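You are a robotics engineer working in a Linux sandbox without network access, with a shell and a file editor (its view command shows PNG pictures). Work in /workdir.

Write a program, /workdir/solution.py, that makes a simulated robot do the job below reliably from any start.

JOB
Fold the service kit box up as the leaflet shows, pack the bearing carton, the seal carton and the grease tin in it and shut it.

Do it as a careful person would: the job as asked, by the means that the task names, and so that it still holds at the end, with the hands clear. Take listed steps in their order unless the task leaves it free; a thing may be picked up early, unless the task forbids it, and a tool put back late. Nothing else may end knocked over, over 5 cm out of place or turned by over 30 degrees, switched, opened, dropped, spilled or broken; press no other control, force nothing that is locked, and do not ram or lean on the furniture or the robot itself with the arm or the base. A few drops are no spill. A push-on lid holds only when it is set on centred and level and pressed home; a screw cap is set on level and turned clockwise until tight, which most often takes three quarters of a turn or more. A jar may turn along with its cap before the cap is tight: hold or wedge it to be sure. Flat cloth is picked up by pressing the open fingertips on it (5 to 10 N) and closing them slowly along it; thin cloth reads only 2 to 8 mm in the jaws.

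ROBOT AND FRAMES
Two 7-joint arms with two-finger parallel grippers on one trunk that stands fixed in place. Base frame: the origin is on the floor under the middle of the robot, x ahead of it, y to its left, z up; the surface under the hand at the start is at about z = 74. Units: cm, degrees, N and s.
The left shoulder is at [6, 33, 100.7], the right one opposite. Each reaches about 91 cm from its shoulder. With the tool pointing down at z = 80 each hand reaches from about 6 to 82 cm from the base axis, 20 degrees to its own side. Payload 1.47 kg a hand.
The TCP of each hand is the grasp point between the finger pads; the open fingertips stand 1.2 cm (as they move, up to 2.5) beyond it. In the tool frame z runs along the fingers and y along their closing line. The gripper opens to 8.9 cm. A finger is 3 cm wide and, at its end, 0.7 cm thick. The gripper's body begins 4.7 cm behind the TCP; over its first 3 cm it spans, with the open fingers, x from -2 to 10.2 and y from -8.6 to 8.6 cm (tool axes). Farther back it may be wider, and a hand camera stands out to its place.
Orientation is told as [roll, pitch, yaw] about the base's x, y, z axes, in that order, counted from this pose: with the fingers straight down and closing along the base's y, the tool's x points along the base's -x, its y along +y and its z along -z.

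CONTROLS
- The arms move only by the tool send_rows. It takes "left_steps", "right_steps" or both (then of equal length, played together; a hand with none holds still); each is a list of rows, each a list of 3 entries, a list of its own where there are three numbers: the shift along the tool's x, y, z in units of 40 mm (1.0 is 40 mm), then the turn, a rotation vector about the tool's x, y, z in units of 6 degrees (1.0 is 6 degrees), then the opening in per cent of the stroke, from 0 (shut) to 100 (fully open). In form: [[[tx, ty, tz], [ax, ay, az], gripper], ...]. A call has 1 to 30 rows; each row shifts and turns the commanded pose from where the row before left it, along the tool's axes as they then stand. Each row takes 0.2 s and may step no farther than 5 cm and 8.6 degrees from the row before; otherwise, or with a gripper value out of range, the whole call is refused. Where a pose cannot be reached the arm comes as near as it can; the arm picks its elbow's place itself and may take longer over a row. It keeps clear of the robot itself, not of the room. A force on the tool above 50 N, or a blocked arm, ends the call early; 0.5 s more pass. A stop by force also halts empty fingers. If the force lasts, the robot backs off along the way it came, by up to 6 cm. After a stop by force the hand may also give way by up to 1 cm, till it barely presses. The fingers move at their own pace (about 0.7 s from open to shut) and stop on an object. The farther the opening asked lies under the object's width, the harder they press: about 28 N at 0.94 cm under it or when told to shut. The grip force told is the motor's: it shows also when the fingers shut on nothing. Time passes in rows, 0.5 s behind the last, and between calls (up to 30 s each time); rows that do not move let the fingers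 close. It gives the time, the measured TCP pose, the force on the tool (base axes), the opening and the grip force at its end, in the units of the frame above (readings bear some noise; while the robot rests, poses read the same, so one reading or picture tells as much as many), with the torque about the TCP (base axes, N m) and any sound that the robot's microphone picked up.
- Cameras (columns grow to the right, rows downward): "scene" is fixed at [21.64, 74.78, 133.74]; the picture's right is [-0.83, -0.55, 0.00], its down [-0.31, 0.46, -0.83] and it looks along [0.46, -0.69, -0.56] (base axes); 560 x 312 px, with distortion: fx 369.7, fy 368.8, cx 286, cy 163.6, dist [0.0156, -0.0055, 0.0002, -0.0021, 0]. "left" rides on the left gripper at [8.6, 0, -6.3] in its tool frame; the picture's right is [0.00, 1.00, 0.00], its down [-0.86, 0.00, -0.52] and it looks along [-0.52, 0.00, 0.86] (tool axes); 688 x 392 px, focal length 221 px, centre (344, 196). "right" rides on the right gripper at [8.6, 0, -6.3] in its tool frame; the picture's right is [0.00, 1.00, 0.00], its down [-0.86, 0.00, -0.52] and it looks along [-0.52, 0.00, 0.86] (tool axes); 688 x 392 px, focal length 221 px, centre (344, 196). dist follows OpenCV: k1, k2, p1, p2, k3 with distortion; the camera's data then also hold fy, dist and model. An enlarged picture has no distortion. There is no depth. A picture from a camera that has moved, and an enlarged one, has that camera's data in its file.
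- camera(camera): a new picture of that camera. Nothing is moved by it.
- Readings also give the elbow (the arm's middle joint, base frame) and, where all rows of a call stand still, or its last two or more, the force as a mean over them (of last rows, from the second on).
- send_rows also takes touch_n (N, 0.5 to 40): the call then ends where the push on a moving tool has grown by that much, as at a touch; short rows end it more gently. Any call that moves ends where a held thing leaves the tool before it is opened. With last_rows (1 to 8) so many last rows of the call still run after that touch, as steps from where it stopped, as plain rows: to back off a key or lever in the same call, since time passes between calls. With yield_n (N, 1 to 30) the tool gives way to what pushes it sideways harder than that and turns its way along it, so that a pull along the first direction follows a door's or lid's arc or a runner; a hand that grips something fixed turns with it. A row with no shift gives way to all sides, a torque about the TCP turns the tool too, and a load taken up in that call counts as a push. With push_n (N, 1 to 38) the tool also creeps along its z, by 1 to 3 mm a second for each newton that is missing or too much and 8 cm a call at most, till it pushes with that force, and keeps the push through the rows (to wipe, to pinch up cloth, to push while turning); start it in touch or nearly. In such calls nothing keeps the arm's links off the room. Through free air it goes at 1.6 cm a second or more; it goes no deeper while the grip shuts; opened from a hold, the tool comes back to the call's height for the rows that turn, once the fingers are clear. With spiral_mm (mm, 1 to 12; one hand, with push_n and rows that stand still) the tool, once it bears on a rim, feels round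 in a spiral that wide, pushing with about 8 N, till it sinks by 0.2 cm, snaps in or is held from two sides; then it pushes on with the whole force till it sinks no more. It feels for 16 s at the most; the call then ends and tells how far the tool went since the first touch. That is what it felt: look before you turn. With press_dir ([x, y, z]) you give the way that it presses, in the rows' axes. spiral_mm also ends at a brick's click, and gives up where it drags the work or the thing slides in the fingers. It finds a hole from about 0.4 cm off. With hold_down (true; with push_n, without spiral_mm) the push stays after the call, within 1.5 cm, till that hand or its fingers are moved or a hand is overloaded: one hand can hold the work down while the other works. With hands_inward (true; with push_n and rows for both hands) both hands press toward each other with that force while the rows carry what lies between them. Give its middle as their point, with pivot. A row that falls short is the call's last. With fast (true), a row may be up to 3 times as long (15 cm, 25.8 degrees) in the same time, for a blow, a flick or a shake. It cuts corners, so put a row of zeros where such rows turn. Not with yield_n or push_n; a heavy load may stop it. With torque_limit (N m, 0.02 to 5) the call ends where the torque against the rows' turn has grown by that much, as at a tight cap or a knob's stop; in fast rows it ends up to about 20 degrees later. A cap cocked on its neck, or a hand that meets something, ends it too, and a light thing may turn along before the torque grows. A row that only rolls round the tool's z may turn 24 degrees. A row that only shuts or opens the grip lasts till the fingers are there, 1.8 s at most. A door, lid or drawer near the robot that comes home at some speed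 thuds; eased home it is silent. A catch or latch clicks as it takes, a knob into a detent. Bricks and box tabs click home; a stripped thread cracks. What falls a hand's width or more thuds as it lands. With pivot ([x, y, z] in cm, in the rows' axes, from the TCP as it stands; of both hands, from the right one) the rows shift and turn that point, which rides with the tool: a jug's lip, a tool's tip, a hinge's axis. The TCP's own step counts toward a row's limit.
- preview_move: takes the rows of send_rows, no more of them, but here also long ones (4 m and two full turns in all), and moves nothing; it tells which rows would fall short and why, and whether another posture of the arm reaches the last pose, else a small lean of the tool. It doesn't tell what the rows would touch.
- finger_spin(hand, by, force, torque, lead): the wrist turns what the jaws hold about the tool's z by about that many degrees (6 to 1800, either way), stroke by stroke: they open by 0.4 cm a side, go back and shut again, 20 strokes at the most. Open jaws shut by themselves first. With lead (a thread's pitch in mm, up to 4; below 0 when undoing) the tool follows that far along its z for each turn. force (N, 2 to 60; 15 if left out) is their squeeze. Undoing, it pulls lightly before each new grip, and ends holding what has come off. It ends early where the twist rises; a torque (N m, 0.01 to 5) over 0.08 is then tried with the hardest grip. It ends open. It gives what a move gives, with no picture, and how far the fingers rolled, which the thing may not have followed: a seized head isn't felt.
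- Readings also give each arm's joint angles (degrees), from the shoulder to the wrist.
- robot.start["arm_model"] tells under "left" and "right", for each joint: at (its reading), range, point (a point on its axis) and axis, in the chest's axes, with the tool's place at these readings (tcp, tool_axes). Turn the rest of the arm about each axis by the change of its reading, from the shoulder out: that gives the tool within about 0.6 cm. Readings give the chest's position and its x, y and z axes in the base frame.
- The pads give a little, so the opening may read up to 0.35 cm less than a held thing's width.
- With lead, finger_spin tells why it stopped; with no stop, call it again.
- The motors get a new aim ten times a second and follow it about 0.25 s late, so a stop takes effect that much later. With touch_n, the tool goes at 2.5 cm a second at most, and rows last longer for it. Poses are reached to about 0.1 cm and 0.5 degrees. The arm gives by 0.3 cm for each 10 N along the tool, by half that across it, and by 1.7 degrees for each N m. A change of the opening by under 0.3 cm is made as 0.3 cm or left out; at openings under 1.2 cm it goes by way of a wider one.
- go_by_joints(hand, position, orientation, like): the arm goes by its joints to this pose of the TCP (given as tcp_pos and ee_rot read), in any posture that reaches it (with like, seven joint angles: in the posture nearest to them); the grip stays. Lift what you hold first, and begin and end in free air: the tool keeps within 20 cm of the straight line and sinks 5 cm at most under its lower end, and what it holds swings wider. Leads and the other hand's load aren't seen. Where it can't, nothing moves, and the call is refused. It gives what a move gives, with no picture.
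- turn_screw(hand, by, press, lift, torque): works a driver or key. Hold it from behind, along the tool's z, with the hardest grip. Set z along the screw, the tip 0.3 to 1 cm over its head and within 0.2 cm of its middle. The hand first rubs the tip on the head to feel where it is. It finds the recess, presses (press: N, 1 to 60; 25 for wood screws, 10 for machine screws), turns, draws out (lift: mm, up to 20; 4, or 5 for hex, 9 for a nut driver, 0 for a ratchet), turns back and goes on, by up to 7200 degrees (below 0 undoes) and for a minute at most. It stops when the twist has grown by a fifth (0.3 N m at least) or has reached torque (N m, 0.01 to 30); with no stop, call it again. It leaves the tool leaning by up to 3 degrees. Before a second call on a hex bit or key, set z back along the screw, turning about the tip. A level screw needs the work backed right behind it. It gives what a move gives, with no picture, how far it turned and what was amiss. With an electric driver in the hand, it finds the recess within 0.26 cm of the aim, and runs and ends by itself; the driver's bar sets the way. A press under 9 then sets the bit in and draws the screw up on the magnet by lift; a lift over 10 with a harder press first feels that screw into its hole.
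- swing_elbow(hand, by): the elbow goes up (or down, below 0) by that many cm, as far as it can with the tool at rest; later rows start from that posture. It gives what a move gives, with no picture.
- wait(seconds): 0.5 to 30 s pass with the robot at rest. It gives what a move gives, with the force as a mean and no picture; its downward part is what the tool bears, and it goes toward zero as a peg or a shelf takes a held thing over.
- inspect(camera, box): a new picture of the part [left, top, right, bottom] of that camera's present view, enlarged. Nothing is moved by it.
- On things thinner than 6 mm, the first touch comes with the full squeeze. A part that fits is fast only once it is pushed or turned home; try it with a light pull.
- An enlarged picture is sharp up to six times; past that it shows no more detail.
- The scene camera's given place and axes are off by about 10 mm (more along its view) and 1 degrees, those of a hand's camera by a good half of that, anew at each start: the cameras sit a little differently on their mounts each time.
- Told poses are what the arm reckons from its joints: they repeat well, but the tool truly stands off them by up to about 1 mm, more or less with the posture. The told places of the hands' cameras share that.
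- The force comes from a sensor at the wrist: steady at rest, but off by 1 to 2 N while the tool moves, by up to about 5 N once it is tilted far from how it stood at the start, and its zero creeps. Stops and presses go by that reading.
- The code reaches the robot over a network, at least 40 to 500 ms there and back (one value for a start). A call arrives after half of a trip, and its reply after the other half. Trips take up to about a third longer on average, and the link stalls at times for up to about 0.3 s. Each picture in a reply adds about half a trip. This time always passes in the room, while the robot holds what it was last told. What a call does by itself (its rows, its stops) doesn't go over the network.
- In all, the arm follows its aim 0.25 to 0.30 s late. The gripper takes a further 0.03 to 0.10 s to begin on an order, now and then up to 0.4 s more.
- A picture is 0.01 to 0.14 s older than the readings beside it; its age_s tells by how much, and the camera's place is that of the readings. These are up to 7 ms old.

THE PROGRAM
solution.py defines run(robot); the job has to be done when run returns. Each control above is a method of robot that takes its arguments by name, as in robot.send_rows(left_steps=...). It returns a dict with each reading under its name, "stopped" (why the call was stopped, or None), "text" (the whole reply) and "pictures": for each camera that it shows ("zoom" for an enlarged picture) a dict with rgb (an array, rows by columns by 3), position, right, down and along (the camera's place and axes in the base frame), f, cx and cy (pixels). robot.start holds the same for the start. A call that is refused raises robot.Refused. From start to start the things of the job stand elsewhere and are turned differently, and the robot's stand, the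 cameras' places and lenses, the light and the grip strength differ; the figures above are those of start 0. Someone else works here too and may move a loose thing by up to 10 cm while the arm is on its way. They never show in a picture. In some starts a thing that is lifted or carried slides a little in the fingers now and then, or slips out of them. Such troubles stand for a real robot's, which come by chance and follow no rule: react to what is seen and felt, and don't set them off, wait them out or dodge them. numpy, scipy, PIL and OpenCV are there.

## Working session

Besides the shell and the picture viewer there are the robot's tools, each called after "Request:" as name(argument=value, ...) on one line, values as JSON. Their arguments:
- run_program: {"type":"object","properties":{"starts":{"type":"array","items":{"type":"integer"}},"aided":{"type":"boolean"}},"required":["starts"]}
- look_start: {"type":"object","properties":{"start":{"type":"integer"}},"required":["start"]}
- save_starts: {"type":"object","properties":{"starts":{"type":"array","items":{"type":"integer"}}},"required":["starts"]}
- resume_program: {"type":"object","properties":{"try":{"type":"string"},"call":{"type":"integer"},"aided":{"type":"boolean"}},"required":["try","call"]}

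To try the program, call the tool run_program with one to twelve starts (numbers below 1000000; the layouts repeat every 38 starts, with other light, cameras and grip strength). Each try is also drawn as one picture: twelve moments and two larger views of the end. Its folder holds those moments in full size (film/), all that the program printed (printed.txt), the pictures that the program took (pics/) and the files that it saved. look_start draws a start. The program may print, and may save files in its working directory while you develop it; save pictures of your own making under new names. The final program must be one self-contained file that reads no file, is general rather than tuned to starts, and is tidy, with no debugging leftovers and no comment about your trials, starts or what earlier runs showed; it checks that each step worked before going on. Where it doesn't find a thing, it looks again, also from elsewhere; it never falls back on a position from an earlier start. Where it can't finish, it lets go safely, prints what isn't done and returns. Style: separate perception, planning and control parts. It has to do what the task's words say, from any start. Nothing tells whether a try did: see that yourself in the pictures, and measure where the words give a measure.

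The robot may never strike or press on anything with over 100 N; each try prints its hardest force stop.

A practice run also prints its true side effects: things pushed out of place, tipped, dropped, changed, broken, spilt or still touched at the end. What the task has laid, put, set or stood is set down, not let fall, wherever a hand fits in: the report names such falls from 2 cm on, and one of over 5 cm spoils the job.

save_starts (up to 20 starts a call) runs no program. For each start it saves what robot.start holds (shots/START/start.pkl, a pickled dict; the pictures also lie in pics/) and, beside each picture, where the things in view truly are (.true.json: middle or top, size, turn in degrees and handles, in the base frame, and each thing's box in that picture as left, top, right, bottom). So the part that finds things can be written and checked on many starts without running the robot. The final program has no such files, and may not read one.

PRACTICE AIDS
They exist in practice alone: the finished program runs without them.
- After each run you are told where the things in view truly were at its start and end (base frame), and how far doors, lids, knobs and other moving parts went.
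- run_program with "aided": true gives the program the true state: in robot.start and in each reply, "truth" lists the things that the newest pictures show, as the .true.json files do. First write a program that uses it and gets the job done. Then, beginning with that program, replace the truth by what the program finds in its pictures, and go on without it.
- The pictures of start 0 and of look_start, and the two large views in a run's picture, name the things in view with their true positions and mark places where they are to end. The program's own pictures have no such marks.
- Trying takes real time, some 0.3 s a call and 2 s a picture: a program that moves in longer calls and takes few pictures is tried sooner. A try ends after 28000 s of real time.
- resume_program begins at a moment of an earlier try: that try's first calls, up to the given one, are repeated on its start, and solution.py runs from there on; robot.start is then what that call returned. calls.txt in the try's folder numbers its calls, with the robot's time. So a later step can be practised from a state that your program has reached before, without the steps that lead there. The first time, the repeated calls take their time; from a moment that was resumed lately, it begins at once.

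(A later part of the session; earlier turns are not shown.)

```bash
cd /workdir; cat src/f_skill.py
```

```text
# ======================================================================
# Control: what the hands do to the box and the things
# ======================================================================

HOVER = TABLE + 12.0
SLIP = vec(0.1, 0.1, 1.5)
LEAST_CARD = 0.1


class Hands:
    """Both hands and their cameras. One hand works from the box's front end, the other from its lid end."""

    def __init__(self, robot):
        self.rig, self.eyes = Rig(robot), Eyes(robot)
        self.arms = list(self.rig.arms.values())
        self.front = self.back = self.bench = None

    @property
    def box(self):
        return self.eyes.box

    def other(self, arm):
        return self.front if arm is self.back else self.back

    # ------------------------------------------------------------------ looking

    def survey(self):
        """Find the blank, the things and the free table, from several places."""
        eyes = self.eyes
        pictures = list(eyes.pictures)
        for trial in range(3):
            if not eyes.find_blank(pictures):
                pictures = self.view_table(46 + 6 * trial, 22, (-1, 0))
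                eyes.find_blank(pictures)
            self.back, self.front = self.arms[::self.box.lid_side]
            for height, turned in ((28, False), (18, True)):
                for arm, v in ((self.front, -12), (self.back, 26)):
                    x, y, z = self.box.point(-5, v, height)
                    arm.travel(vec(np.clip(x, 36, 60), arm.side * max(arm.side * y, 8), z),
                               tool_axes(-UP, vec(0, arm.side, 0) if turned else vec(1, 0, 0)))
                pictures += eyes.take()
            if eyes.find_blank(pictures):
                break
            pictures = list(eyes.pictures)
        else:
            raise Trouble("the blank was not found")
        pictures += self.view_table(44, 36, (-1, 0))
        eyes.map_table(pictures)
        self.bench = Bench(eyes.clear, eyes.edge)

    def view_table(self, x, y, camera):
        """Pictures from high above both ends of the table."""
        for arm in self.arms:
            arm.let_go()
            arm.rise(TABLE + 28, STROKE)
            arm.travel(vec(x, arm.side * y, TABLE + 28), tool_axes(-UP, vec(camera[0], arm.side * camera[1], 0)))
        return self.eyes.take()

    def look(self, *scans, shapes=({},)):
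        """See with the free hands where the box lies now; if that fails, look again from above its ends."""
        free = [arm for arm in self.arms if not arm.way_out]
        for height in (None, 20, 28):
            for arm in free if height else ():
                self.park(arm, height)
            self.eyes.take([arm.hand for arm in free])
            if self.eyes.follow_box(scans, shapes):
                return
        raise Trouble("the box does not look as it should")

    def find(self, kind):
        """Where a thing lies now. If the newest pictures do not show it, look from elsewhere."""
        found = find_thing(kind, self.eyes.pictures)
        for view in ((44, 36, (-1, 0)), (46, 16, (0, 1)), (58, 30, (1, 0)), (58, 20, (-1, 0))):
            found = found or find_thing(kind, self.view_table(*view))
        if not found:
            raise Trouble(f"the {kind.name} was not found")
        self.eyes.things[kind.name] = found
        return found

    # ------------------------------------------------------------------ getting there

    def park(self, arm, height=20):
        """Wait beyond the hand's own end of the box, looking at it."""
        e = 1 if arm is self.back else -1
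        spot = vec(np.clip(self.box.origin[0], 38, 56), arm.side * max(24, arm.side * self.box.point(0, 6 + 26 * e)[1]), TABLE + height)
        arm.let_go()
        if np.linalg.norm(arm.aim[0] - spot) > 3 or arm.aim[1][1, 0] * arm.side < 0.95:
            arm.rise(HOVER + 2, STROKE)
            arm.travel(spot, tool_axes(-UP, vec(0, arm.side, 0)))

    def step_back(self, arm, v, height=15):
        """Draw a hand back over the middle line of the box, without turning it."""
        arm.let_go(6)
        lifted = vec(*arm.aim[0][:2], max(arm.aim[0][2], TABLE + 10))
        arm.follow([(lifted, arm.aim[1])] + between((lifted, arm.aim[1]), (self.box.point(0, v, height), arm.aim[1], 0.0)))

    def approach(self, arm, pose_at, height=HOVER):
        """Bring a hand over a pose at the box. Unless the box is held, look once more: it may have moved."""
        arm.let_go()
        for looks_left in (2, 1, 0):
            position, axes, opening = pose_at(self.box)
            arm.rise(height, opening)
            arm.travel(vec(*position[:2], max(position[2] + 5, height)), axes, position)
            if looks_left and not self.other(arm).way_out:
                self.look()
            if arm.over(pose_at(self.box)):
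                break
        return pose_at(self.box)

    def hold(self, arm, spot, lean, newtons, camera=None):
        """Pin the card down at a spot with the shut fingertips."""
        if arm.duty == spot and arm.force[2] > newtons / 2:
            return
        self.park(self.other(arm))
        pose = self.approach(arm, lambda box: pressing(box, spot, lean, camera or (0, np.sign(lean[1]))))
        arm.sweep(arm.line(raised(pose, 0.7), 5))
        arm.touch(-UP * 1.6)
        arm.press_down(newtons, self.box.point(*spot))
        arm.duty = spot
        self.look()

    def pinch(self, arm, pose_at, upright_at=None):
        """Take a wall between the fingers. pose_at(box, opening) gives the pose."""
        pose = self.approach(arm, lambda box: pose_at(box, 4.0), TABLE + 10)
        arm.sweep(arm.line(raised(pose, 3.5), 3) + between(raised(pose, 3.5), pose, rows=4))
        arm.way_out = [(upright_at or pose_at)(self.box, opening) for opening in (0.0, 0.0, 0.0, 1.0, 2.5, 4.0, 4.0)]
        arm.follow(arm.line(pose_at(self.box, 0.0), 6))
        if not LEAST_CARD < arm.width < 1.5:
            raise Trouble("the wall is not between the fingers")

    # ------------------------------------------------------------------ moving the blank

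    def drag(self, goal):
        """Slide the box over the table under the fingertips of both hands."""
        u = np.clip(self.bench.edge + 4 - min(self.box.point(0, v)[0] for v in (-3, 20)), -5, 0)
        grips = {self.front: ((u, -3, CARD), (0, -0.25), (0, -1)), self.back: ((u, 20, CARD), (0, 0.25), (0, 1))}
        for looks_left in (1, 0):
            for arm in sorted(grips, key=lambda arm: arm.side * (arm.aim[0][1] - self.box.point(*grips[arm][0])[1])):
                position, axes, _ = pressing(self.box, *grips[arm])
                arm.rise(HOVER, 0.0)
                arm.travel(vec(*position[:2], HOVER), axes, position)
            if looks_left:
                self.look()
            if all(arm.over(pressing(self.box, *grip)) for arm, grip in grips.items()):
                break
        box = self.box
        for arm, grip in grips.items():
            arm.sweep(arm.line(raised(pressing(box, *grip), 0.7), 4))
            arm.touch(-UP * 1.6)
        pressed = {arm: arm.loaded(arm.pose, 9 * UP, box.point(*grip[0])) for arm, grip in grips.items()}
        boxes = [box] * 2 + [box.at(place) for place in self.bench.slide(box, goal + np.clip(goal - box.place, -SLIP, SLIP))]

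        def riding(pose, to):
            rotation = to.axes @ box.axes.T
            return (to.origin + rotation @ (pose[0] - box.origin), rotation @ pose[1]) + tuple(pose[2:])

        stopped = self.rig.together({arm: [riding(pressed[arm], to) for to in boxes] for arm in grips})
        for arm in grips:
            arm.way_out = [raised(arm.aim, 0.5), raised(arm.aim, 1.0)]
            arm.let_go(12)
        if not stopped:
            self.eyes.box = box.at(goal)
        self.look()

    # ------------------------------------------------------------------ breaking a crease

    def heave(self, arm, push=9.0, end=45.0, tilt=4.0, opening=5.0, dip=0.08):
        """With the far side pinned, lever the whole blank up by its near edge, held by friction."""
        def crease_at(box):
            return Crease(box.point(SIDE_U, 0), box.direction(1, 0), box.direction(0, -1), 2 * SIDE_U + WALL)

        def finger(q):
            return crease.grip(q, -tilt, opening, -opening / 2)

        def arc(angle, give):
            along, across = vec(cos(angle), -sin(angle)), vec(sin(angle), cos(angle))
            q = crease.on(angle, length, CARD / 2 - corner - 0.01) + give * along - (0, dip * (angle == 0))
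            return arm.loaded(finger(q), -crease.direction(push * along + 1.2 * min(1, angle / 12) * across), crease.point(q))

        def pushing(angle):
            return (unloaded - arm.force) @ crease.direction((cos(angle), -sin(angle)))

        crease, corner = crease_at(self.box), TIP_THICKNESS * sin(tilt)
        length = crease.length
        self.approach(arm, lambda box: finger((-length - 0.5, 0)))
        arm.sweep(arm.line(finger((-length - 0.5, corner + 1)), 4))
        unloaded = arm.force
        arm.sweep(arm.line(finger((-length - 0.5, corner - 0.1)), 4))
        crease.origin[2] = arm.tip[2] - arm.width / 2 * sin(tilt) - corner
        for s in np.arange(-0.3, 1.0, 0.2):
            arm.sweep(arm.line(finger((s - length, corner - dip)), 2))
            if pushing(0) > 3:
                break
        crease.origin += crease.inward * (crease.section(arm.tip)[0] - arm.width / 2 * cos(tilt) + length)
        give = 0.0
        for _ in range(4):
            arm.sweep(arm.line(arc(0, give), 4))
            if abs(push - pushing(0)) < 1:
                break
            give += np.clip((push - pushing(0)) * 0.05, -0.3, 0.3)
        angles = np.r_[0, 1.5, 4, 7, 10, 13, 16, 20, np.arange(25, end, 5), end]
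        for start, stop in zip(angles, angles[1:]):
            arm.sweep([arc(angle, give) for angle in np.linspace(start, stop, 7)[1:]])
            if pushing(stop) < 0.3:
                arm.shift(-crease.inward * 2.5 + UP * 2, 3)
                return
            give += np.clip((push - pushing(stop)) * 0.04, -0.15, 0.15)
        way = [arc(angle, give * angle / end) for angle in np.linspace(end, 8, 24)[1:]]
        arm.follow(way + between(way[-1], (way[-1][0] - crease.inward * 2.5, way[-1][1]), rows=6))

    def tip_over(self, arm, name, degrees, lift=0.0):
        """With a panel pinned by the other hand, turn the pinched box about that panel's crease."""
        panel, start = PANELS[name], arm.aim
        centre, axis = self.box.point(*panel.hinge), np.cross(UP, self.box.direction(*panel.outward))

        def arc(first, last):
            return [raised(swung(start, centre, axis, angle), lift * sin(angle))
                    for angle in np.linspace(first, last, int(abs(last - first) / 2.2) + 2)[1:]]

        arm.follow(arc(0, degrees))
        reached = np.degrees(np.linalg.norm(rotvec(start[1].T @ arm.aim[1])))
        self.other(arm).let_go()
        if arm.width > LEAST_CARD:
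            arm.follow(arc(reached, 0), heed_grip=True)
        if arm.width <= LEAST_CARD:
            arm.way_out = [arm.aim]
        arm.let_go(7)

    # ------------------------------------------------------------------ folding

    def lift(self, arm, name, newtons, tilt=15.0, opening=7.0):
        """Raise a panel whose edge already stands off the table upright, on a slanted fingertip."""
        crease = crease_of(self.box, name)
        length, face = crease.length, vec(-sin(tilt), cos(tilt))
        rest = max(self.box.angles[name], np.degrees(0.6 / length))

        def finger(q):
            return crease.grip(q, -tilt, opening, -opening / 2)

        depth = min(1.0, (crease.on(rest, length)[1] - TIP_THICKNESS * sin(tilt) - 0.05) / cos(tilt))
        start = crease.on(rest, length) - face * depth - (0.7, 0)
        self.approach(arm, lambda box: finger(start))
        way = arm.line(finger(start + (0, 1.5)), 4) + between(finger(start + (0, 1.5)), finger(start), rows=3)
        for angle in np.r_[rest, rest, np.arange(rest + 3, 90, 4), 90]:
            late = np.clip((angle - 45) / (45 - tilt), 0, 1)
            slope = (tilt + 14) * (1 - late) + (90 - angle) * late
            force = newtons * min(1, (angle - rest + 1) / 12) / sin(slope + angle) * (1 + 0.15 * late)
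            q = (crease.on(angle, length) - face * (depth * (1 - late) + 0.8 * late) if angle < 90 - tilt
                 else crease.on(angle, length - 0.8))
            way.append(arm.loaded(finger(q), -force * crease.direction((cos(slope), sin(slope))), crease.point(q)))
        arm.follow(way)
        arm.shift(-crease.inward * 3 + UP * 1.5, 3)

    def overbend(self, arm, name, peak, newtons=0.0, seconds=0.0):
        """Fold a raised panel inward past upright, and if asked press it flat for a while."""
        crease, rest = crease_of(self.box, name), min(self.box.angles[name], 85)
        top = crease.length - 0.6
        start = crease.prod(crease.on(rest, top) - (1.0, 0))
        self.approach(arm, lambda box: start, TABLE + 8)
        way = [crease.prod(crease.on(angle, np.interp(angle, (110, 150), (top, top - 0.2))))
               for angle in np.r_[np.arange(rest, peak, 8), peak]]
        arm.sweep(arm.line(start, 4) + way)
        for _ in range(8):
            felt = arm.force[2]
            if not newtons or felt > newtons - 2:
                break
            there = vec(*way[-1][0][:2], arm.pose[0][2] - 0.25 * (felt < 12)), way[-1][1]
            arm.follow(arm.line(arm.loaded(there, min(newtons, felt + 14) * UP, arm.tip), 4))
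        if seconds:
            self.rig.call("wait", seconds=seconds)
        arm.follow(arm.line(way[-1], 3) + way[::-1] + [start, raised(start, 3)])

    def fold_ear(self, arm, k, e, peak, start=-55, back_to=60):
        """Sweep an ear inward from outside while the other hand has its side."""
        first = self.approach(arm, lambda box: behind_ear(box, k, e, start, 1.2), TABLE + 10)
        arm.sweep(arm.line(raised(first, 3), 3) + between(raised(first, 3), first, rows=4))
        arm.follow([behind_ear(self.box, k, e, angle) for angle in np.r_[np.arange(start, peak, 8), peak]])
        last = behind_ear(self.box, k, e, back_to)
        arm.follow([behind_ear(self.box, k, e, angle) for angle in np.arange(peak, back_to, -10)]
                   + [raised(last, z) for z in (0, 1, 2, 3, 4)])

    def hook_front(self, arm, degrees):
        """Push the front wall upright and bend its upper part over the ears."""
        crease, rest = crease_of(self.box, "front wall"), self.box.angles["front wall"]
        start = crease.prod(crease.on(rest, 7.3) - (1.2, 0))
        self.approach(arm, lambda box: start)
        way = [crease.prod(crease.on(angle, 7.3)) for angle in np.r_[np.arange(rest, 90, 8), 90]]
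        for angle in np.r_[np.arange(8, degrees, 8), degrees]:
            q = vec(0, WALL) + crease.on(90 + angle, 3.6)
            way.append(arm.loaded(crease.prod(q), -5 * crease.direction((cos(angle), -sin(angle))), crease.point(q)))
        arm.follow(arm.line(start, 4) + way)
        arm.follow(way[-2::-2] + [start, raised(start, 3)])

    def roll_front(self, arm):
        """Hold the front wall up with one finger and roll the inner wall down inside with the other."""
        crease, angles = crease_of(self.box, "front wall"), self.box.angles
        rest, bent = angles["front wall"], np.clip(angles["wall top"] + angles["inner wall"] - 10, 25, 80)

        def wide(tilt):
            return 8.6 * vec(cos(tilt), sin(tilt))

        def inner(total):
            top = min(90, bent + 10 + (total - bent - 10) * 0.7)
            return vec(0, WALL) + WALL_TOP * vec(sin(top), cos(top)) + crease.on(90 + total, np.interp(total, (110, 135), (2.4, 2.7)))

        outer = crease.on(rest, 3.2) - (1.0, 0)
        start = crease.span(outer, outer + wide(58))
        back = (start[0] - 7 * start[1][:, 2],) + start[1:]
        self.approach(arm, lambda box: back)
        raising = [crease.span(crease.on(angle, 3.2), crease.on(angle, 3.2) + wide(tilt))
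                   for angle, tilt in np.linspace((rest, 58), (91, 68), 9)]
        outer = crease.on(91, 3.2)
        stages = [arm.line(back, 4) + between(back, start, rows=6) + raising,
                  [crease.span(outer, point) for point in np.linspace(outer + wide(68), inner(bent), 14)],
                  [crease.span((-0.15, min(np.interp(total, (bent, 90, 130), (3.3, 2.0, 1.6)), inner(total)[1])), inner(total))
                   for total in np.arange(bent, 136, 5)]]
        for s, z in ((2.55, 1.6), (2.45, 1.0), (2.4, 0.4), (2.2, 0.4)):
            stages.append(between(stages[-1][-1], crease.span((-0.1, z), (s, z)), rows=3))
        stopped = any(arm.follow(stage) for stage in stages)
        low = crease.section(arm.tip)[1]
        for s, lift in ((2.0, 0.15), (1.6, 0.35), (1.2, 0.45), (0.8, 0.45), (0.3, 0.45)):
            stopped = stopped or arm.follow(arm.line(crease.span((-0.1, low + lift), (s, low + lift)), 3))
        arm.follow([arm.aim + (arm.opening + 1,)] * 3 if stopped else
                   [crease.span((outer, low + 0.1), (s, low + 0.1)) for outer, s in ((-0.3, 1.3),) * 3 + ((-1.5, 2.5),) * 3])
        arm.shift(-6 * arm.aim[1][:, 2])
        if stopped:
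            raise Trouble("the front wall jammed")

    def spread(self, arm, name):
        """Ease a side outward from inside: one that leans in keeps the rolled wall from sinking."""
        crease = crease_of(self.box, name)
        start, end = crease.grip((2.0, 3.0)), crease.grip((0.8, 3.0))
        self.approach(arm, lambda box: start)
        arm.sweep(arm.line(start, 4) + between(start, end, rows=4) + [end] + between(end, start, rows=4) + [raised(start, 4)])

    def seat_front(self, arm):
        """Press on the rolled wall till its tabs are in their slots; gives the height of its top."""
        crease = crease_of(self.box, "front wall")
        arm.sweep(arm.line(self.approach(arm, lambda box: crease.grip((0.6, 4.8))), 4))
        for z in np.arange(4.2, 2.6, -0.2):
            arm.follow(arm.line(crease.grip((0.6, z)), 2))
            if arm.force[2] > 27:
                break
        height = arm.tip[2] - TABLE
        arm.shift(UP * 6, 4)
        return height

    # ------------------------------------------------------------------ moving the things

    def hover_over(self, thing, goal_at, goal_yaw=None, back=0.0):
        """Plan how to take a thing and bring the hand over it, back cm away from its camera; gives hand and plan."""
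        others = [other for name, other in self.eyes.things.items() if name != thing.kind.name]
        arm, carry = plan_transfer(self.arms, self.bench, self.box, thing, others, goal_at(thing, others), goal_yaw)
        if arm.side * self.other(arm).aim[0][1] > -20:
            self.park(self.other(arm))
        position, axes = carry.pose(thing.foot)
        arm.rise(HOVER + 5, STROKE)
        arm.travel(position + UP * CARRY_HOVER - back * axes[:, 0], axes, position)
        return arm, carry

    def reach_for(self, kind, goal_at, goal_yaw):
        """Bring a hand over a thing and see that it still lies there; gives the hand and its plan."""
        thing, still = self.find(kind), False
        for _ in range(4):
            arm, carry = self.hover_over(thing, goal_at, goal_yaw)
            seen = find_thing(kind, self.eyes.take([arm.hand]))
            if still and not seen:
                return arm, carry
            before, thing = thing, self.find(kind)
            still = np.linalg.norm((thing.foot - before.foot)[:2]) < 1.5
            if still and seen:
                carry.yaw += 0 if kind.round else wrap(thing.yaw - carry.yaw, 90)
                carry.thing = thing
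                return arm, carry
        raise Trouble(f"the {kind.name} keeps moving")

    def reach_on_edge(self, kind, arm):
        """Look straight down on a thing that was let go by a wall. If it stands on its edge, plan to lay it aside."""
        near = arm.tip
        if self.box.angles["far side"] < 45 or abs(outside(self.box.local(near), WALLS)) > 6:
            return None
        for back in (8.6, 8.6, 0.0):
            thing = find_on_edge(kind, self.eyes.pictures[0], self.box, near)
            if not thing or find_thing(kind, self.eyes.pictures):
                return None
            arm, carry = self.hover_over(clear_of_walls(self.box, thing),
                                         lambda thing, others: self.bench.free_spot(thing, others, [self.box]), None, back)
            if back:
                self.eyes.take([arm.hand])
        return arm, carry

    def carry_over(self, arm, carry):
        """Carry a thing low over the table to its goal and set it down there; tells whether it was held all the way."""
        def held():
            return -0.45 < arm.width - carry.width < 0.15

        foot = carry.thing.foot
        foot = vec(*foot[:2], TABLE + CARD * (outside(self.box.local(foot), BLANK) < -2))
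        if np.linalg.norm(foot - carry.goal) < 0.8:
            return True
        grab = carry.pose(foot)
        arm.sweep(arm.line(raised(grab, 4) + (carry.width + 2,), 4))
        if not arm.follow(arm.line(raised(grab, 0.1), 10), touch_n=6.0):
            arm.follow([grab + (carry.width - 0.6,)] * 5)
        if held():
            way = [raised(grab, z) for z in np.linspace(0.3, carry.way[0][2] - foot[2], 4)] + carry.route()
            arm.follow(way + way[-1:] + between(way[-1], carry.landing(), rows=4), heed_grip=True)
        arrived = held()
        if arrived:
            arm.touch(-UP * (arm.tip[2] - TABLE - TIP_HALF_WIDTH * abs(arm.aim[1][2, 0]) - 0.05), 2.5, 0.2)
        arm.follow([arm.aim + (max(arm.width, carry.width) + 0.9,)] * 4)
        arm.shift(UP * CARRY_HOVER, 5)
        self.eyes.take([arm.hand])
        return arrived

    def transfer(self, kind, goal_at, goal_yaw=None):
        """Move a thing to the place that goal_at(thing, others) gives, and see where it has got to."""
        plan = self.reach_for(kind, goal_at, goal_yaw)
        for _ in range(4):
            if plan:
                plan = not self.carry_over(*plan) and self.reach_on_edge(kind, plan[0])
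        self.find(kind)

    # ------------------------------------------------------------------ shutting

    def shut_lid(self):
        """Bring the lid over, tuck its flap in behind the front wall and press it down."""
        front, back = self.front, self.back
        self.park(back)
        rim = 0, -8.3, 4.1
        pose = self.approach(front, lambda box: tips_at(box.point(*rim), leaning(box, (0, -0.3), (0, -1)), 0.0, -0.9))
        front.sweep(front.line(raised(pose, 0.7), 4))
        front.touch(-UP * 1.5)
        front.press_down(22, self.box.point(*rim))
        box = self.box
        wall, lid = box.angles["back wall"], max(box.angles["lid"], 0)

        def on_lid(angle):
            return behind_lid(box, 91, angle, 5, 25)

        def flap_pusher(v):
            return tips_at(box.point(0, v, 4.4), leaning(box, (0, 0), (0, -1)), 0.0, -TIP_HALF_WIDTH)

        def flap_is_in():
            return back.tip[2] - TABLE < 5.2

        first = behind_lid(box, wall, lid, 14, 55, 1.5)
        out = (first[0] - 5 * first[1][:, 2] + box.direction(0, 3),) + first[1:]
        back.rise(HOVER, 0.0)
        back.travel(*raised(out, 5)[:2])
        way = back.line(out) + between(out, first)
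        way += [behind_lid(box, angle, lid, np.interp(angle, (40, 90), (14, 10)), 55) for angle in np.linspace(wall, 90, 20)]
        way += between(way[-1], behind_lid(box, 90, lid, 5, 55), rows=6)
        way += [behind_lid(box, 93, angle - 3, 5, np.interp(angle, (0, 60), (55, 25))) for angle in np.linspace(lid, 60, 20)]
        back.sweep(way)
        back.way_out = [raised(on_lid(60), 3)]
        front.let_go(0.1)
        front.shift(box.direction(0, -3.5))
        front.sweep(front.line(flap_pusher(-10.5)))
        back.sweep([on_lid(angle) for angle in np.linspace(60, 75, 6)])
        front.sweep(front.line(flap_pusher(-7.0), 14))
        front.way_out = [raised(flap_pusher(-10), 1)]
        for v in (-7.0, -6.7, -6.4, -6.1):
            back.sweep([on_lid(77)] * 3)
            front.sweep(front.line(flap_pusher(v), 3))
            for angle in range(79, 112, 4):
                back.sweep([on_lid(angle)] * 3)
                if flap_is_in() or back.force[2] > 19:
                    break
            if not flap_is_in():
                front.sweep(front.line(flap_pusher(v - 0.7), 7))
            if flap_is_in():
                break
        else:
            raise Trouble("the flap does not go in")
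        front.let_go(5)
        for angle in range(90, 112, 4):
            back.follow([on_lid(angle)] * 3)
            if back.force[2] > 12:
                break
        back.way_out = []
        back.shift(UP * 1.5, 6)

    def press_lid_home(self):
        """Press on the lid over its flap; gives the height at which it stands there."""
        arm = self.back
        self.step_back(self.front, -30, 18)
        pose = pressing(self.box, (0, -5, 6.5), (0, 0.3), (0, -1))
        arm.sweep(arm.line(pose, 5))
        arm.touch(-UP * 3.6, 8.0)
        height = arm.tip[2] - TABLE - TIP_HALF_WIDTH * abs(pose[1][2, 0])
        arm.shift(UP * 1.5, 4)
        return height
```

```bash
cd /workdir; cat src/g_job.py
```

```text
# ======================================================================
# The job: its steps, each checked and tried again
# ======================================================================

EFFORTS = (125, 0, 0), (138, 0, 0), (150, 0, 0), (150, 14, 3), (150, 28, 12), (150, 38, 28)
FRONT_SHAPES = [dict(zip(("front wall", "wall top", "inner wall"), angles))
                for angles in ((42, 0, 0), (36, 38, 0), (49, 45, 0), (50, 55, 20), (52, 57, 50), (52, 60, 80), (89, 80, 99))]
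LID_SHAPES = [dict(zip(("back wall", "lid", "flap"), angles)) for angles in ((20, 0, 45), (42, 35, 55), (88, 92, 87))]


class Job(Hands):
    """Folding the box in the leaflet's order, packing it and shutting it."""

    def __init__(self, robot):
        super().__init__(robot)
        self.kept = 0.5
        self.breaks = Counter()
        self.locked = False

    def steps(self):
        return [("find the blank", self.survey),
                ("fold the sides up", self.fold_sides),
                ("fold the ears in", self.fold_ears),
                ("roll the front wall over and lock it", self.fold_front),
                ("fold the wings and the flap", self.fold_lid_parts),
                ("fold the back wall", self.fold_back),
                ("pack the cartons and the tin", self.pack),
                ("shut the lid", self.shut)]

    def angle(self, name):
        return self.box.angles[name]

    def until(self, done, action, tries, what, scans=(), shapes=({},)):
        """Repeat an action until its result is seen; after trouble, free the hands and look anew."""
        for trial in range(tries):
            if done():
                return
            try:
                action(trial)
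            except Trouble as trouble:
                print(f"{what}: {trouble}")
                self.stand_back()
                self.look(*scans, shapes=shapes)
        if not done():
            raise Trouble(f"{what} did not work")

    def stand_back(self):
        for arm in sorted(self.arms, key=lambda arm: bool(arm.duty)):
            arm.let_go()
            arm.rise(HOVER + 2)
        for arm in self.arms:
            self.park(arm)

    def square_up(self, slack=(2.0, 2.5, 6.0)):
        """Have the box at the work place, with none of the things in the way."""
        def goal():
            return self.bench.work_place(self.box.lid_side)

        def boxes():
            return [self.box] + [self.box.at(place) for place in self.bench.slide(self.box, goal())]

        def in_the_way():
            swept = boxes()
            return [thing.kind for thing in self.eyes.things.values() if self.bench.in_the_way(thing.foot, swept)]

        def tidy(_):
            if in_the_way():
                self.transfer(in_the_way()[0], lambda thing, others: self.bench.free_spot(thing, others, boxes()))
                self.stand_back()
                self.look()
            else:
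                self.stand_back()
                self.drag(goal())

        for kind in KINDS:
            if kind.name not in self.eyes.things:
                self.find(kind)
        self.until(lambda: (np.abs(self.box.place - goal()) < slack).all() and not in_the_way(), tidy, 12, "making room")

    # ------------------------------------------------------------------ the panels

    def break_crease(self, name):
        """New creases are too stiff to be lifted: pin the panel and turn the rest of the box about it."""
        front, back = self.front, self.back
        k = -1 if "near" in name else 1
        if name == "far side":
            self.hold(back, (11, 1.5, CARD), (0, 0.35), 30)
            self.heave(front)
            self.step_back(front, -16)
            back.let_go()
        elif name == "near side":
            self.hold(back, (-11, 1.5, CARD), (0, 0.35), 30)
            self.pinch(front, lambda box, opening: astride_side(box, 1, -4, -20, opening))
            self.tip_over(front, name, 36)
        elif name == "front wall":
            self.hold(front, (2, -10, CARD), (0, -0.6), 30)
            self.pinch(back, lambda box, opening: astride_side(box, -1, 3, 30, opening))
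            self.tip_over(back, name, 48)
        elif name == "back wall":
            self.hold(back, (-1, 10.2, CARD), (0, 0.8), 24, (1, 0))
            self.pinch(front, lambda box, opening: astride_side(box, -1, -4, -35, opening))
            self.tip_over(front, name, 60)
        elif name == "flap":
            self.hold(back, (0, 29, CARD), (0, 0.35), 24, (1, 0))
            self.pinch(front, lambda box, opening: astride_side(box, -1, 0, -20, opening))
            self.tip_over(front, name, 35)
        else:
            self.hold(back, (10.5 * k, 20, CARD), (0.12 * k, 0.3), 24)
            self.pinch(front, lambda box, opening: astride_front(box, -k, opening))
            self.tip_over(front, name, 37, 0.6)
        self.breaks[name] += 1
        self.stand_back()
        self.look((name, -2, 42))

    def loose(self, name):
        """Whether a panel is worth lifting. A broken crease is hard to see, so two goes at it count as well."""
        return self.angle(name) > 7 or self.breaks[name] > 1

    def hold_for(self, name):
        """Hold the box down with the hand that does not work on this panel; gives the one that does."""
        if "wing" in name or name == "flap":
            self.hold(self.front, (0, 15.5, CARD), (0, -0.45), 30)
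            return self.back
        self.hold(self.back, (0, 4, CARD), (0, 0.4), 30)
        return self.front

    def look_after(self, arm, *scans):
        self.step_back(arm, -11 if arm is self.front else 32)
        self.look(*scans)

    def raise_panel(self, name):
        """Bring a panel from flat to the slant at which it rests once it has been upright."""
        def advance(trial):
            if not self.loose(name) or (trial in (2, 4, 6) and self.angle(name) < 12):
                self.break_crease(name)
                return
            arm = self.hold_for(name)
            self.lift(arm, name, (2 if name == "front wall" else 4.5) + 0.7 * trial)
            self.look_after(arm, (name, 2, 74))

        self.until(lambda: self.angle(name) > 30, advance, 9, f"raising the {name}", [(name, -2, 130)])

    def stand_up(self, name):
        """Overbend a panel, harder each time, till it rests upright."""
        self.raise_panel(name)
        if self.angle(name) < 70:
            self.kept = self.angle(name) / 90
        first = int(np.interp(self.kept, (0.5, 0.53, 0.58, 0.63, 0.68), (4.5, 3.5, 2.5, 1.5, 0.5))) - ("wing" in name)
        efforts = list(EFFORTS[max(first, 0):])
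        ears = [(ear, -56, 8) for ear, panel in PANELS.items() if panel.parent == name]

        def bend(_):
            arm = self.hold_for(name)
            self.overbend(arm, name, *efforts[0])
            efforts.pop(0)
            self.look_after(arm, (name, 34, 102), *ears)

        self.until(lambda: self.angle(name) > 88 or not efforts, bend, len(efforts) + 2, f"folding the {name}", [(name, -2, 130)])
        if self.angle(name) < 78:
            raise Trouble(f"the {name} does not stay up")

    def fold_sides(self):
        self.square_up((0.7 if self.bench.edge > 37 else 1.2, 2.0, 3.0))
        for name in ("far side", "near side"):
            self.stand_up(name)

    def fold_ears(self):
        self.stand_back()
        self.look()
        self.square_up()
        for k, e in product(SIDES, ENDS):
            self.tuck_ear(k, e, f"{SIDES[k]} {ENDS[e]} ear")

    def tuck_ear(self, k, e, name):
        """Fold an ear in. One that only points inward after three sweeps is left for its wall to push home."""
        sweeps = []

        def sweep(trial):
            self.turn_ear(k, e, name, trial)
            sweeps.append(trial)

        self.until(lambda: self.angle(name) > (64 if len(sweeps) < 3 else 24), sweep, 5, f"folding the {name}",
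                   [(f"{SIDES[k]} side", 58, 118)])

    def turn_ear(self, k, e, name, trial):
        arm = self.back if e > 0 else self.front
        holder = self.other(arm)
        self.pinch(holder, lambda box, opening: astride_side(box, k, -2.5 * e, -22 * e, opening, EAR_LEAN),
                   lambda box, opening: astride_side(box, k, -2.5 * e, -22 * e, opening, -1))
        self.eyes.expect({f"{SIDES[k]} side": 90 - EAR_LEAN})
        self.fold_ear(arm, k, e, min(82 / max(self.kept, 0.52) + 6 * trial, 168))
        for hand in (arm, holder):
            self.step_back(hand, 17 if hand is self.back else -17, 13)
        self.eyes.expect({name: 85})
        self.look((f"{SIDES[k]} side", 70, 118))
        self.eyes.measure_ear(name)

    def fold_front(self):
        self.stand_back()
        self.look()
        self.square_up()
        self.raise_panel("front wall")
        self.until(lambda: self.locked, self.roll_and_lock, 8, "locking the front wall", shapes=FRONT_SHAPES)
        self.eyes.expect({name: 90 for name in PANELS if re.search("side|front|top|inner", name)}, fixed=True)

    def roll_and_lock(self, trial):
        def hooked():
            return self.angle("wall top") + self.angle("inner wall") > 26

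        def standing():
            return self.angle("front wall") > 66

        self.square_up((4, 8, 15))
        arm = self.hold_for("front wall")
        if not standing() and (trial % 3 == 2 or not hooked()):
            self.hook_front(arm, 105 + 4 * trial)
            self.look_after(arm, ("wall top", 0, 80), ("front wall", 22, 62))
        if not standing():
            self.roll_front(self.hold_for("front wall"))
            self.eyes.expect({"wall top": 80, "inner wall": 98})
            self.look_after(arm, ("front wall", 30, 94))
        if standing():
            if trial > 1 and not self.rig.clicks:
                self.spread(arm, "far side")
                self.spread(arm, "near side")
            height = self.seat_front(arm)
            self.eyes.expect({"wall top": 90, "inner wall": 89})
            self.look_after(arm, ("front wall", 30, 94))
            self.locked = standing() and 3.6 < height < 4.2 and (self.rig.clicks > 0 or trial > 5)
        if not self.locked:
            raise Trouble("it is not locked yet")

    def fold_lid_parts(self):
        self.stand_back()
        self.look()
        self.square_up()
        for name in ("near wing", "far wing", "flap"):
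            self.until(lambda: self.loose(name), lambda _: self.break_crease(name), 4, f"breaking the {name}", [(name, -2, 42)])
        for name in ("near wing", "far wing"):
            self.stand_up(name)
        self.raise_panel("flap")

    def fold_back(self):
        self.stand_back()
        self.look()
        self.square_up()
        self.until(lambda: self.angle("back wall") > 12, lambda _: self.break_crease("back wall"), 4, "breaking the back wall",
                   [("back wall", -2, 42)])
        self.seat_front(self.front)
        self.stand_back()

    # ------------------------------------------------------------------ packing and shutting

    def packed(self, kind):
        thing = self.eyes.things[kind.name]
        return (outside(self.box.local(thing.corners()), ((-7.6, -6.9), (7.6, 7.7))) < 0).all()

    def pack(self):
        def put_in(_):
            kind = next(kind for kind in KINDS if not self.packed(kind))
            self.transfer(kind, lambda thing, others: self.box.point(*SLOTS[kind.name], CARD), self.box.place[2])
            self.stand_back()
            self.step_back(self.front, -6, 20)
            self.look()
            for kind in KINDS:
                self.find(kind)

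        self.until(lambda: all(map(self.packed, KINDS)), put_in, 9, "packing")

    def shut(self):
        heights = [99.0]

        def close(_):
            self.shut_lid()
            heights.append(self.press_lid_home())
            self.eyes.expect({"back wall": 90, "lid": 92, "flap": 87})
            self.stand_back()
            self.look(("lid", 0, 96), ("back wall", 30, 94))

        self.until(lambda: heights[-1] < 4.4 and self.angle("back wall") + self.angle("lid") > 165,
                   close, 4, "shutting the lid", [("back wall", -2, 94), ("lid", -2, 96)], LID_SHAPES)


def run(robot):
    job = Job(robot)
    steps = job.steps()
    try:
        while steps:
            steps[0][1]()
            steps.pop(0)
        print("The box is folded, packed and shut.")
    except (Trouble, robot.Refused) as trouble:
        print(f"Stopped: {trouble}. Not done: {'; '.join(name for name, _ in steps)}.")
        for arm in job.arms:
            arm.let_go()
            arm.rise(HOVER + 2)
```

```bash
cd /workdir; cat src/c_box.py src/b_arm.py
```

```text
# ======================================================================
# The box as a set of hinged panels
# ======================================================================
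# In the box's frame u runs away from the robot, v from the front wall to the lid and z up
# from the table. Panels are drawn where they lie in the flat blank.

TABLE = 74.0
CARD = 0.3
SIDE_U, FRONT_V, EAR_V, WALL, LID_V, WING_U, FLAP_V = 9.15, 8.15, 7.82, 3.81, 11.96, 8.7, 27.26
WALL_TOP, WING_DEPTH, FLAP_DEPTH = 0.67, 3.0, 2.93
WALLS = (-SIDE_U, -EAR_V), (SIDE_U, FRONT_V)
SIDES = {1: "far", -1: "near"}
ENDS = {-1: "front", 1: "back"}

Panel = namedtuple("Panel", "parent hinge outward outline")


def blank_panels():
    def across(parent, start, end, *half_widths):
        half = list(zip(half_widths, (start, end)))
        return Panel(parent, vec(0, start, CARD / 2), vec(0, np.sign(end - start), 0),
                     np.array(half + [(-u, v) for u, v in half[::-1]]))

    panels = {
        "base": across(None, -FRONT_V, FRONT_V, SIDE_U, SIDE_U),
        "front wall": across("base", -FRONT_V, -FRONT_V - WALL, 9.25, 9.25),
        "wall top": across("front wall", -FRONT_V - WALL, -FRONT_V - WALL - WALL_TOP, 8.85, 8.85),
        "inner wall": across("wall top", -FRONT_V - WALL - WALL_TOP, -16.3, 8.8, 8.62),
        "back wall": across("base", FRONT_V, LID_V, 9.25, 9.25),
        "lid": across("back wall", LID_V, FLAP_V, WING_U, WING_U),
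        "flap": across("lid", FLAP_V, FLAP_V + FLAP_DEPTH, 8.16, 7.1),
    }
    for k, side in SIDES.items():
        def mirrored(*outline):
            return np.array(outline) * (k, 1)

        rim = 12.92
        panels[f"{side} side"] = Panel("base", vec(k * SIDE_U, 0, CARD / 2), vec(k, 0, 0),
                                       mirrored((SIDE_U, -EAR_V), (rim, -EAR_V), (rim, EAR_V), (SIDE_U, EAR_V)))
        for e, end in ((-1, -12.75), (1, 12.34)):
            panels[f"{side} {ENDS[e]} ear"] = Panel(
                f"{side} side", vec(0, e * EAR_V, CARD / 2), vec(0, e, 0),
                mirrored((9.4, e * EAR_V), (12.74, e * EAR_V), (12.74, end - 2 * e), (11.75, end), (9.4, end)))
        panels[f"{side} wing"] = Panel(
            "lid", vec(k * WING_U, 0, CARD / 2), vec(k, 0, 0),
            mirrored((WING_U, 12.6), (9.75, 13.1), (10.6, 13.85), (11.3, 14.85), (11.7, 16.1), (11.7, 25.4), (WING_U, 26.53)))
        panels[f"{side} tab"] = Panel("inner wall", vec(0, -16.3, CARD / 2), vec(0, -1, 0),
                                      mirrored((3.3, -16.3), (6.8, -16.3), (6.6, -16.6), (3.5, -16.6)))
    return panels


PANELS = blank_panels()


class Box:
    """Where the box lies (x, y, yaw), which side its lid is on and how far each crease is folded."""

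    def __init__(self, place, lid_side, angles=None):
        self.place, self.lid_side = np.array(place, float), lid_side
        self.angles = {**dict.fromkeys(PANELS, 0.0), **(angles or {})}
        self.origin = vec(*self.place[:2], TABLE)
        self.axes = turn(UP, self.place[2]) * (1, lid_side, 1)

    def at(self, place):
        return Box(place, self.lid_side, self.angles)

    def folded(self, angles):
        return Box(self.place, self.lid_side, {**self.angles, **angles})

    def point(self, u, v, z=0.0):
        return self.origin + self.axes @ (u, v, z)

    def direction(self, u, v, z=0.0):
        return self.axes @ (u, v, z)

    def local(self, points):
        return (points - self.origin) @ self.axes

    def frames(self):
        """For each panel, the matrix and the shift that take it from the flat blank into the room."""
        frames = {None: (self.axes, self.origin)}
        for name, panel in PANELS.items():
            matrix, shift = frames[panel.parent]
            fold = spun(vec(panel.outward[1], -panel.outward[0], 0) * np.radians(self.angles[name]))
            frames[name] = matrix @ fold, shift + matrix @ (panel.hinge - fold @ panel.hinge)
        return frames

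    def corners(self):
        """The corners of each panel, of both its faces."""
        frames = self.frames()
        return {name: prism(panel.outline, 0, CARD) @ frames[name][0].T + frames[name][1]
                for name, panel in PANELS.items()}


def prism(outline, bottom, top):
    return np.vstack([np.c_[outline, np.full(len(outline), z)] for z in (bottom, top)])


def rim_points(panel, spacing=0.6):
    """Points along a panel's outline, with the outline's outward normal at each."""
    points, normals = [], []
    for start, end in zip(panel.outline, np.roll(panel.outline, -1, 0)):
        count = int(np.linalg.norm(end - start) / spacing)
        normal = unit((end - start)[::-1] * (1, -1))
        normal *= np.sign(normal @ (start - panel.outline.mean(0)))
        points += [(*(start + (end - start) * (i + 1) / (count + 1)), 0) for i in range(count)]
        normals += [(*normal, 0)] * count
    return np.array(points), np.array(normals)


RIMS = {name: rim_points(panel) for name, panel in PANELS.items()}


# ======================================================================
# Control: the arms
# ======================================================================

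class Rig:
    """The robot with its latest readings and its two arms."""

    def __init__(self, robot):
        self.robot = robot
        self.reading = dict(robot.start)
        self.clicks = 0
        self.arms = {hand: Arm(self, hand) for hand in HANDS}

    def call(self, control, **arguments):
        reply = getattr(self.robot, control)(**arguments)
        self.reading.update(reply)
        self.clicks += sum(line.count("click") for line in re.findall(r"heard:.*", reply["text"]))
        for hand, arm in self.arms.items():
            if f"({hand} hand)" in (reply["stopped"] or "") and hand + "_steps" not in arguments:
                arm.aim = arm.pose
        return reply

    def together(self, ways):
        """Play one way of equal length for each arm; gives why it stopped early, or None."""
        for first in range(0, len(next(iter(ways.values()))), 30):
            parts = {arm: way[first:first + 30] for arm, way in ways.items()}
            stopped = self.call("send_rows", **{arm.hand + "_steps": arm.rows(part) for arm, part in parts.items()})["stopped"]
            for arm, part in parts.items():
                arm.aim = arm.pose if stopped else tuple(part[-1][:2])
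            if stopped:
                return stopped
        return None


class Arm:
    """One arm. It keeps the pose last asked for, since rows count from there."""

    def __init__(self, rig, hand):
        self.rig, self.hand = rig, hand
        start = rig.reading
        self.side = 1.0 if hand == "left" else -1.0
        self.model = Kinematics(start["arm_model"][hand], np.array(start["chest position"]), start["chest axes"])
        self.aim = self.pose
        self.opening = min(self.width, STROKE)
        self.way_out = []
        self.duty = None

    def read(self, name):
        return np.array(self.rig.reading[f"{self.hand}_{name}"], float)

    @property
    def pose(self):
        return self.read("tcp_pos"), Rotation.from_euler("xyz", self.read("ee_rot"), degrees=True).as_matrix() @ TOOL_DOWN

    @property
    def force(self):
        return self.read("contact_force")

    @property
    def width(self):
        return float(self.read("width"))

    @property
    def tip(self):
        position, axes = self.pose
        return position + axes[:, 2] * tip_length(self.width)

    def over(self, pose):
        return np.linalg.norm((pose[0] - self.aim[0])[:2]) < 2.5

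    def rows(self, way):
        (p, a), opening, rows = self.aim, self.opening, []
        for q, b, *rest in way:
            opening = rest[0] if rest else opening
            rows.append([(a.T @ (q - p) / 4).tolist(), (np.degrees(rotvec(a.T @ b)) / 6).tolist(),
                         float(np.clip(100 * opening / STROKE, 0, 100))])
            p, a = q, b
        return rows

    def follow(self, way, heed_grip=False, **options):
        """Play a list of (position, axes[, opening]); gives why it stopped early, or None.

        Card that leaves the fingers ends the way only with heed_grip."""
        way = [pose for start, end in zip([self.aim] + way, way) for pose in between(start, end, 4.5, 8.4)]
        while way:
            part, way = way[:30], way[30:]
            rows = self.rows(part)
            reply = self.rig.call("send_rows", **{self.hand + "_steps": rows}, **options)
            stopped = reply["stopped"]
            if not stopped:
                self.aim, self.opening = tuple(part[-1][:2]), rows[-1][2] * STROKE / 100
                if "short by" in reply["text"] and np.linalg.norm(self.pose[0] - self.aim[0]) > 1.5:
                    self.aim = self.pose
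                    return "out of reach"
                continue
            found = re.search(r"in row (\d+)", stopped)
            row = min(int(found.group(1)), len(part)) - 1 if found else len(part) - 1
            self.opening = rows[row][2] * STROKE / 100
            before, after = (self.aim if row == 0 else part[row - 1]), part[row]
            line = after[0] - before[0]
            if "row's line" in stopped and line @ line > 1e-8:
                share = (self.pose[0] - before[0]) @ line / (line @ line)
                spin = rotvec(before[1].T @ after[1]) * np.clip(share, 0, 1)
                self.aim = before[0] + line * share, before[1] @ spun(spin)
            else:
                self.aim = self.pose
            if heed_grip or "left the tool" not in stopped:
                return stopped
            rest = part[row + 1:] or part[-1:]
            way = between(self.aim, rest[0], 4.5, 8.4) + rest[1:] + way
        return None

    def sweep(self, way, **options):
        """Play a way that has to run to its end."""
        stopped = self.follow(way, **options)
        if stopped:
            raise Trouble(f"the {self.hand} hand was stopped: {stopped}")

    def line(self, pose, rows=1, step=3.0):
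        return between(self.aim, pose, step, rows=rows)

    def shift(self, by, rows=1, step=3.0, **options):
        return self.follow(self.line((self.aim[0] + by, self.aim[1]), rows, step), **options)

    def rise(self, z, opening=None):
        """Go straight up to this height, if below it."""
        opening = self.opening if opening is None else opening
        if self.aim[0][2] < z - 0.5 or abs(opening - self.opening) > 0.3:
            self.follow(self.line((vec(*self.aim[0][:2], max(z, self.aim[0][2])), self.aim[1], opening), 2))

    def travel(self, position, axes, work=None):
        """Go through free air to a pose, in the plain posture that suits the place of the work there."""
        postures = (self.model.posture(place, axes) for place in (work, position) if place is not None)
        posture = next((posture for posture in postures if posture is not None), None)
        if posture is None:
            raise Trouble(f"the {self.hand} hand cannot reach {np.round(position, 1)}")
        angles = Rotation.from_matrix(axes @ TOOL_DOWN).as_euler("xyz", degrees=True)
        try:
            self.rig.call("go_by_joints", hand=self.hand, position=position.tolist(),
                          orientation=angles.tolist(), like=posture.tolist())
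        except self.rig.robot.Refused:
            self.follow(self.line((position, axes)))
        if np.linalg.norm(self.pose[0] - position) > 0.6:
            self.aim = self.pose
            raise Trouble(f"the {self.hand} hand did not get to {np.round(position, 1)}")
        self.aim = position, axes

    def loaded(self, pose, force, point):
        """What to ask for so that the tool stands at a pose while a force bears on a point of it."""
        shift, spin = self.model.give(self.read("joint angles"), force, np.cross(point - pose[0], force) / 100)
        return (pose[0] - shift, spun(-spin) @ pose[1]) + tuple(pose[2:])

    def touch(self, by, newtons=3.0, step=0.3):
        """Move until something is felt; tells whether it was."""
        return self.shift(by, step=step, touch_n=newtons) is not None

    def press_down(self, newtons, point):
        """From a touch, press straight down and keep the force while the other hand works."""
        pose = self.pose
        goal = self.loaded(pose, newtons * UP, point)
        self.way_out = between(goal, pose, rows=4) + [raised(pose, z) for z in (0.3, 0.6)]
        self.follow(self.line(goal, 4))
        way = unit(goal[0] - pose[0])
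        self.rig.call("send_rows", **{self.hand + "_steps": self.rows([self.aim] * 2)},
                      push_n=-newtons * way[2], hold_down=True, press_dir=(self.aim[1].T @ way).tolist())

    def let_go(self, rise=9.0):
        """Undo a press or a pinch the way it was put on, so that nothing is dragged, and rise."""
        way, self.way_out, self.duty = self.way_out, [], None
        if way:
            if self.follow(way + between(way[-1], raised(way[-1], rise), rows=4)):
                self.shift(UP * rise, 4)
            self.aim = self.pose
```

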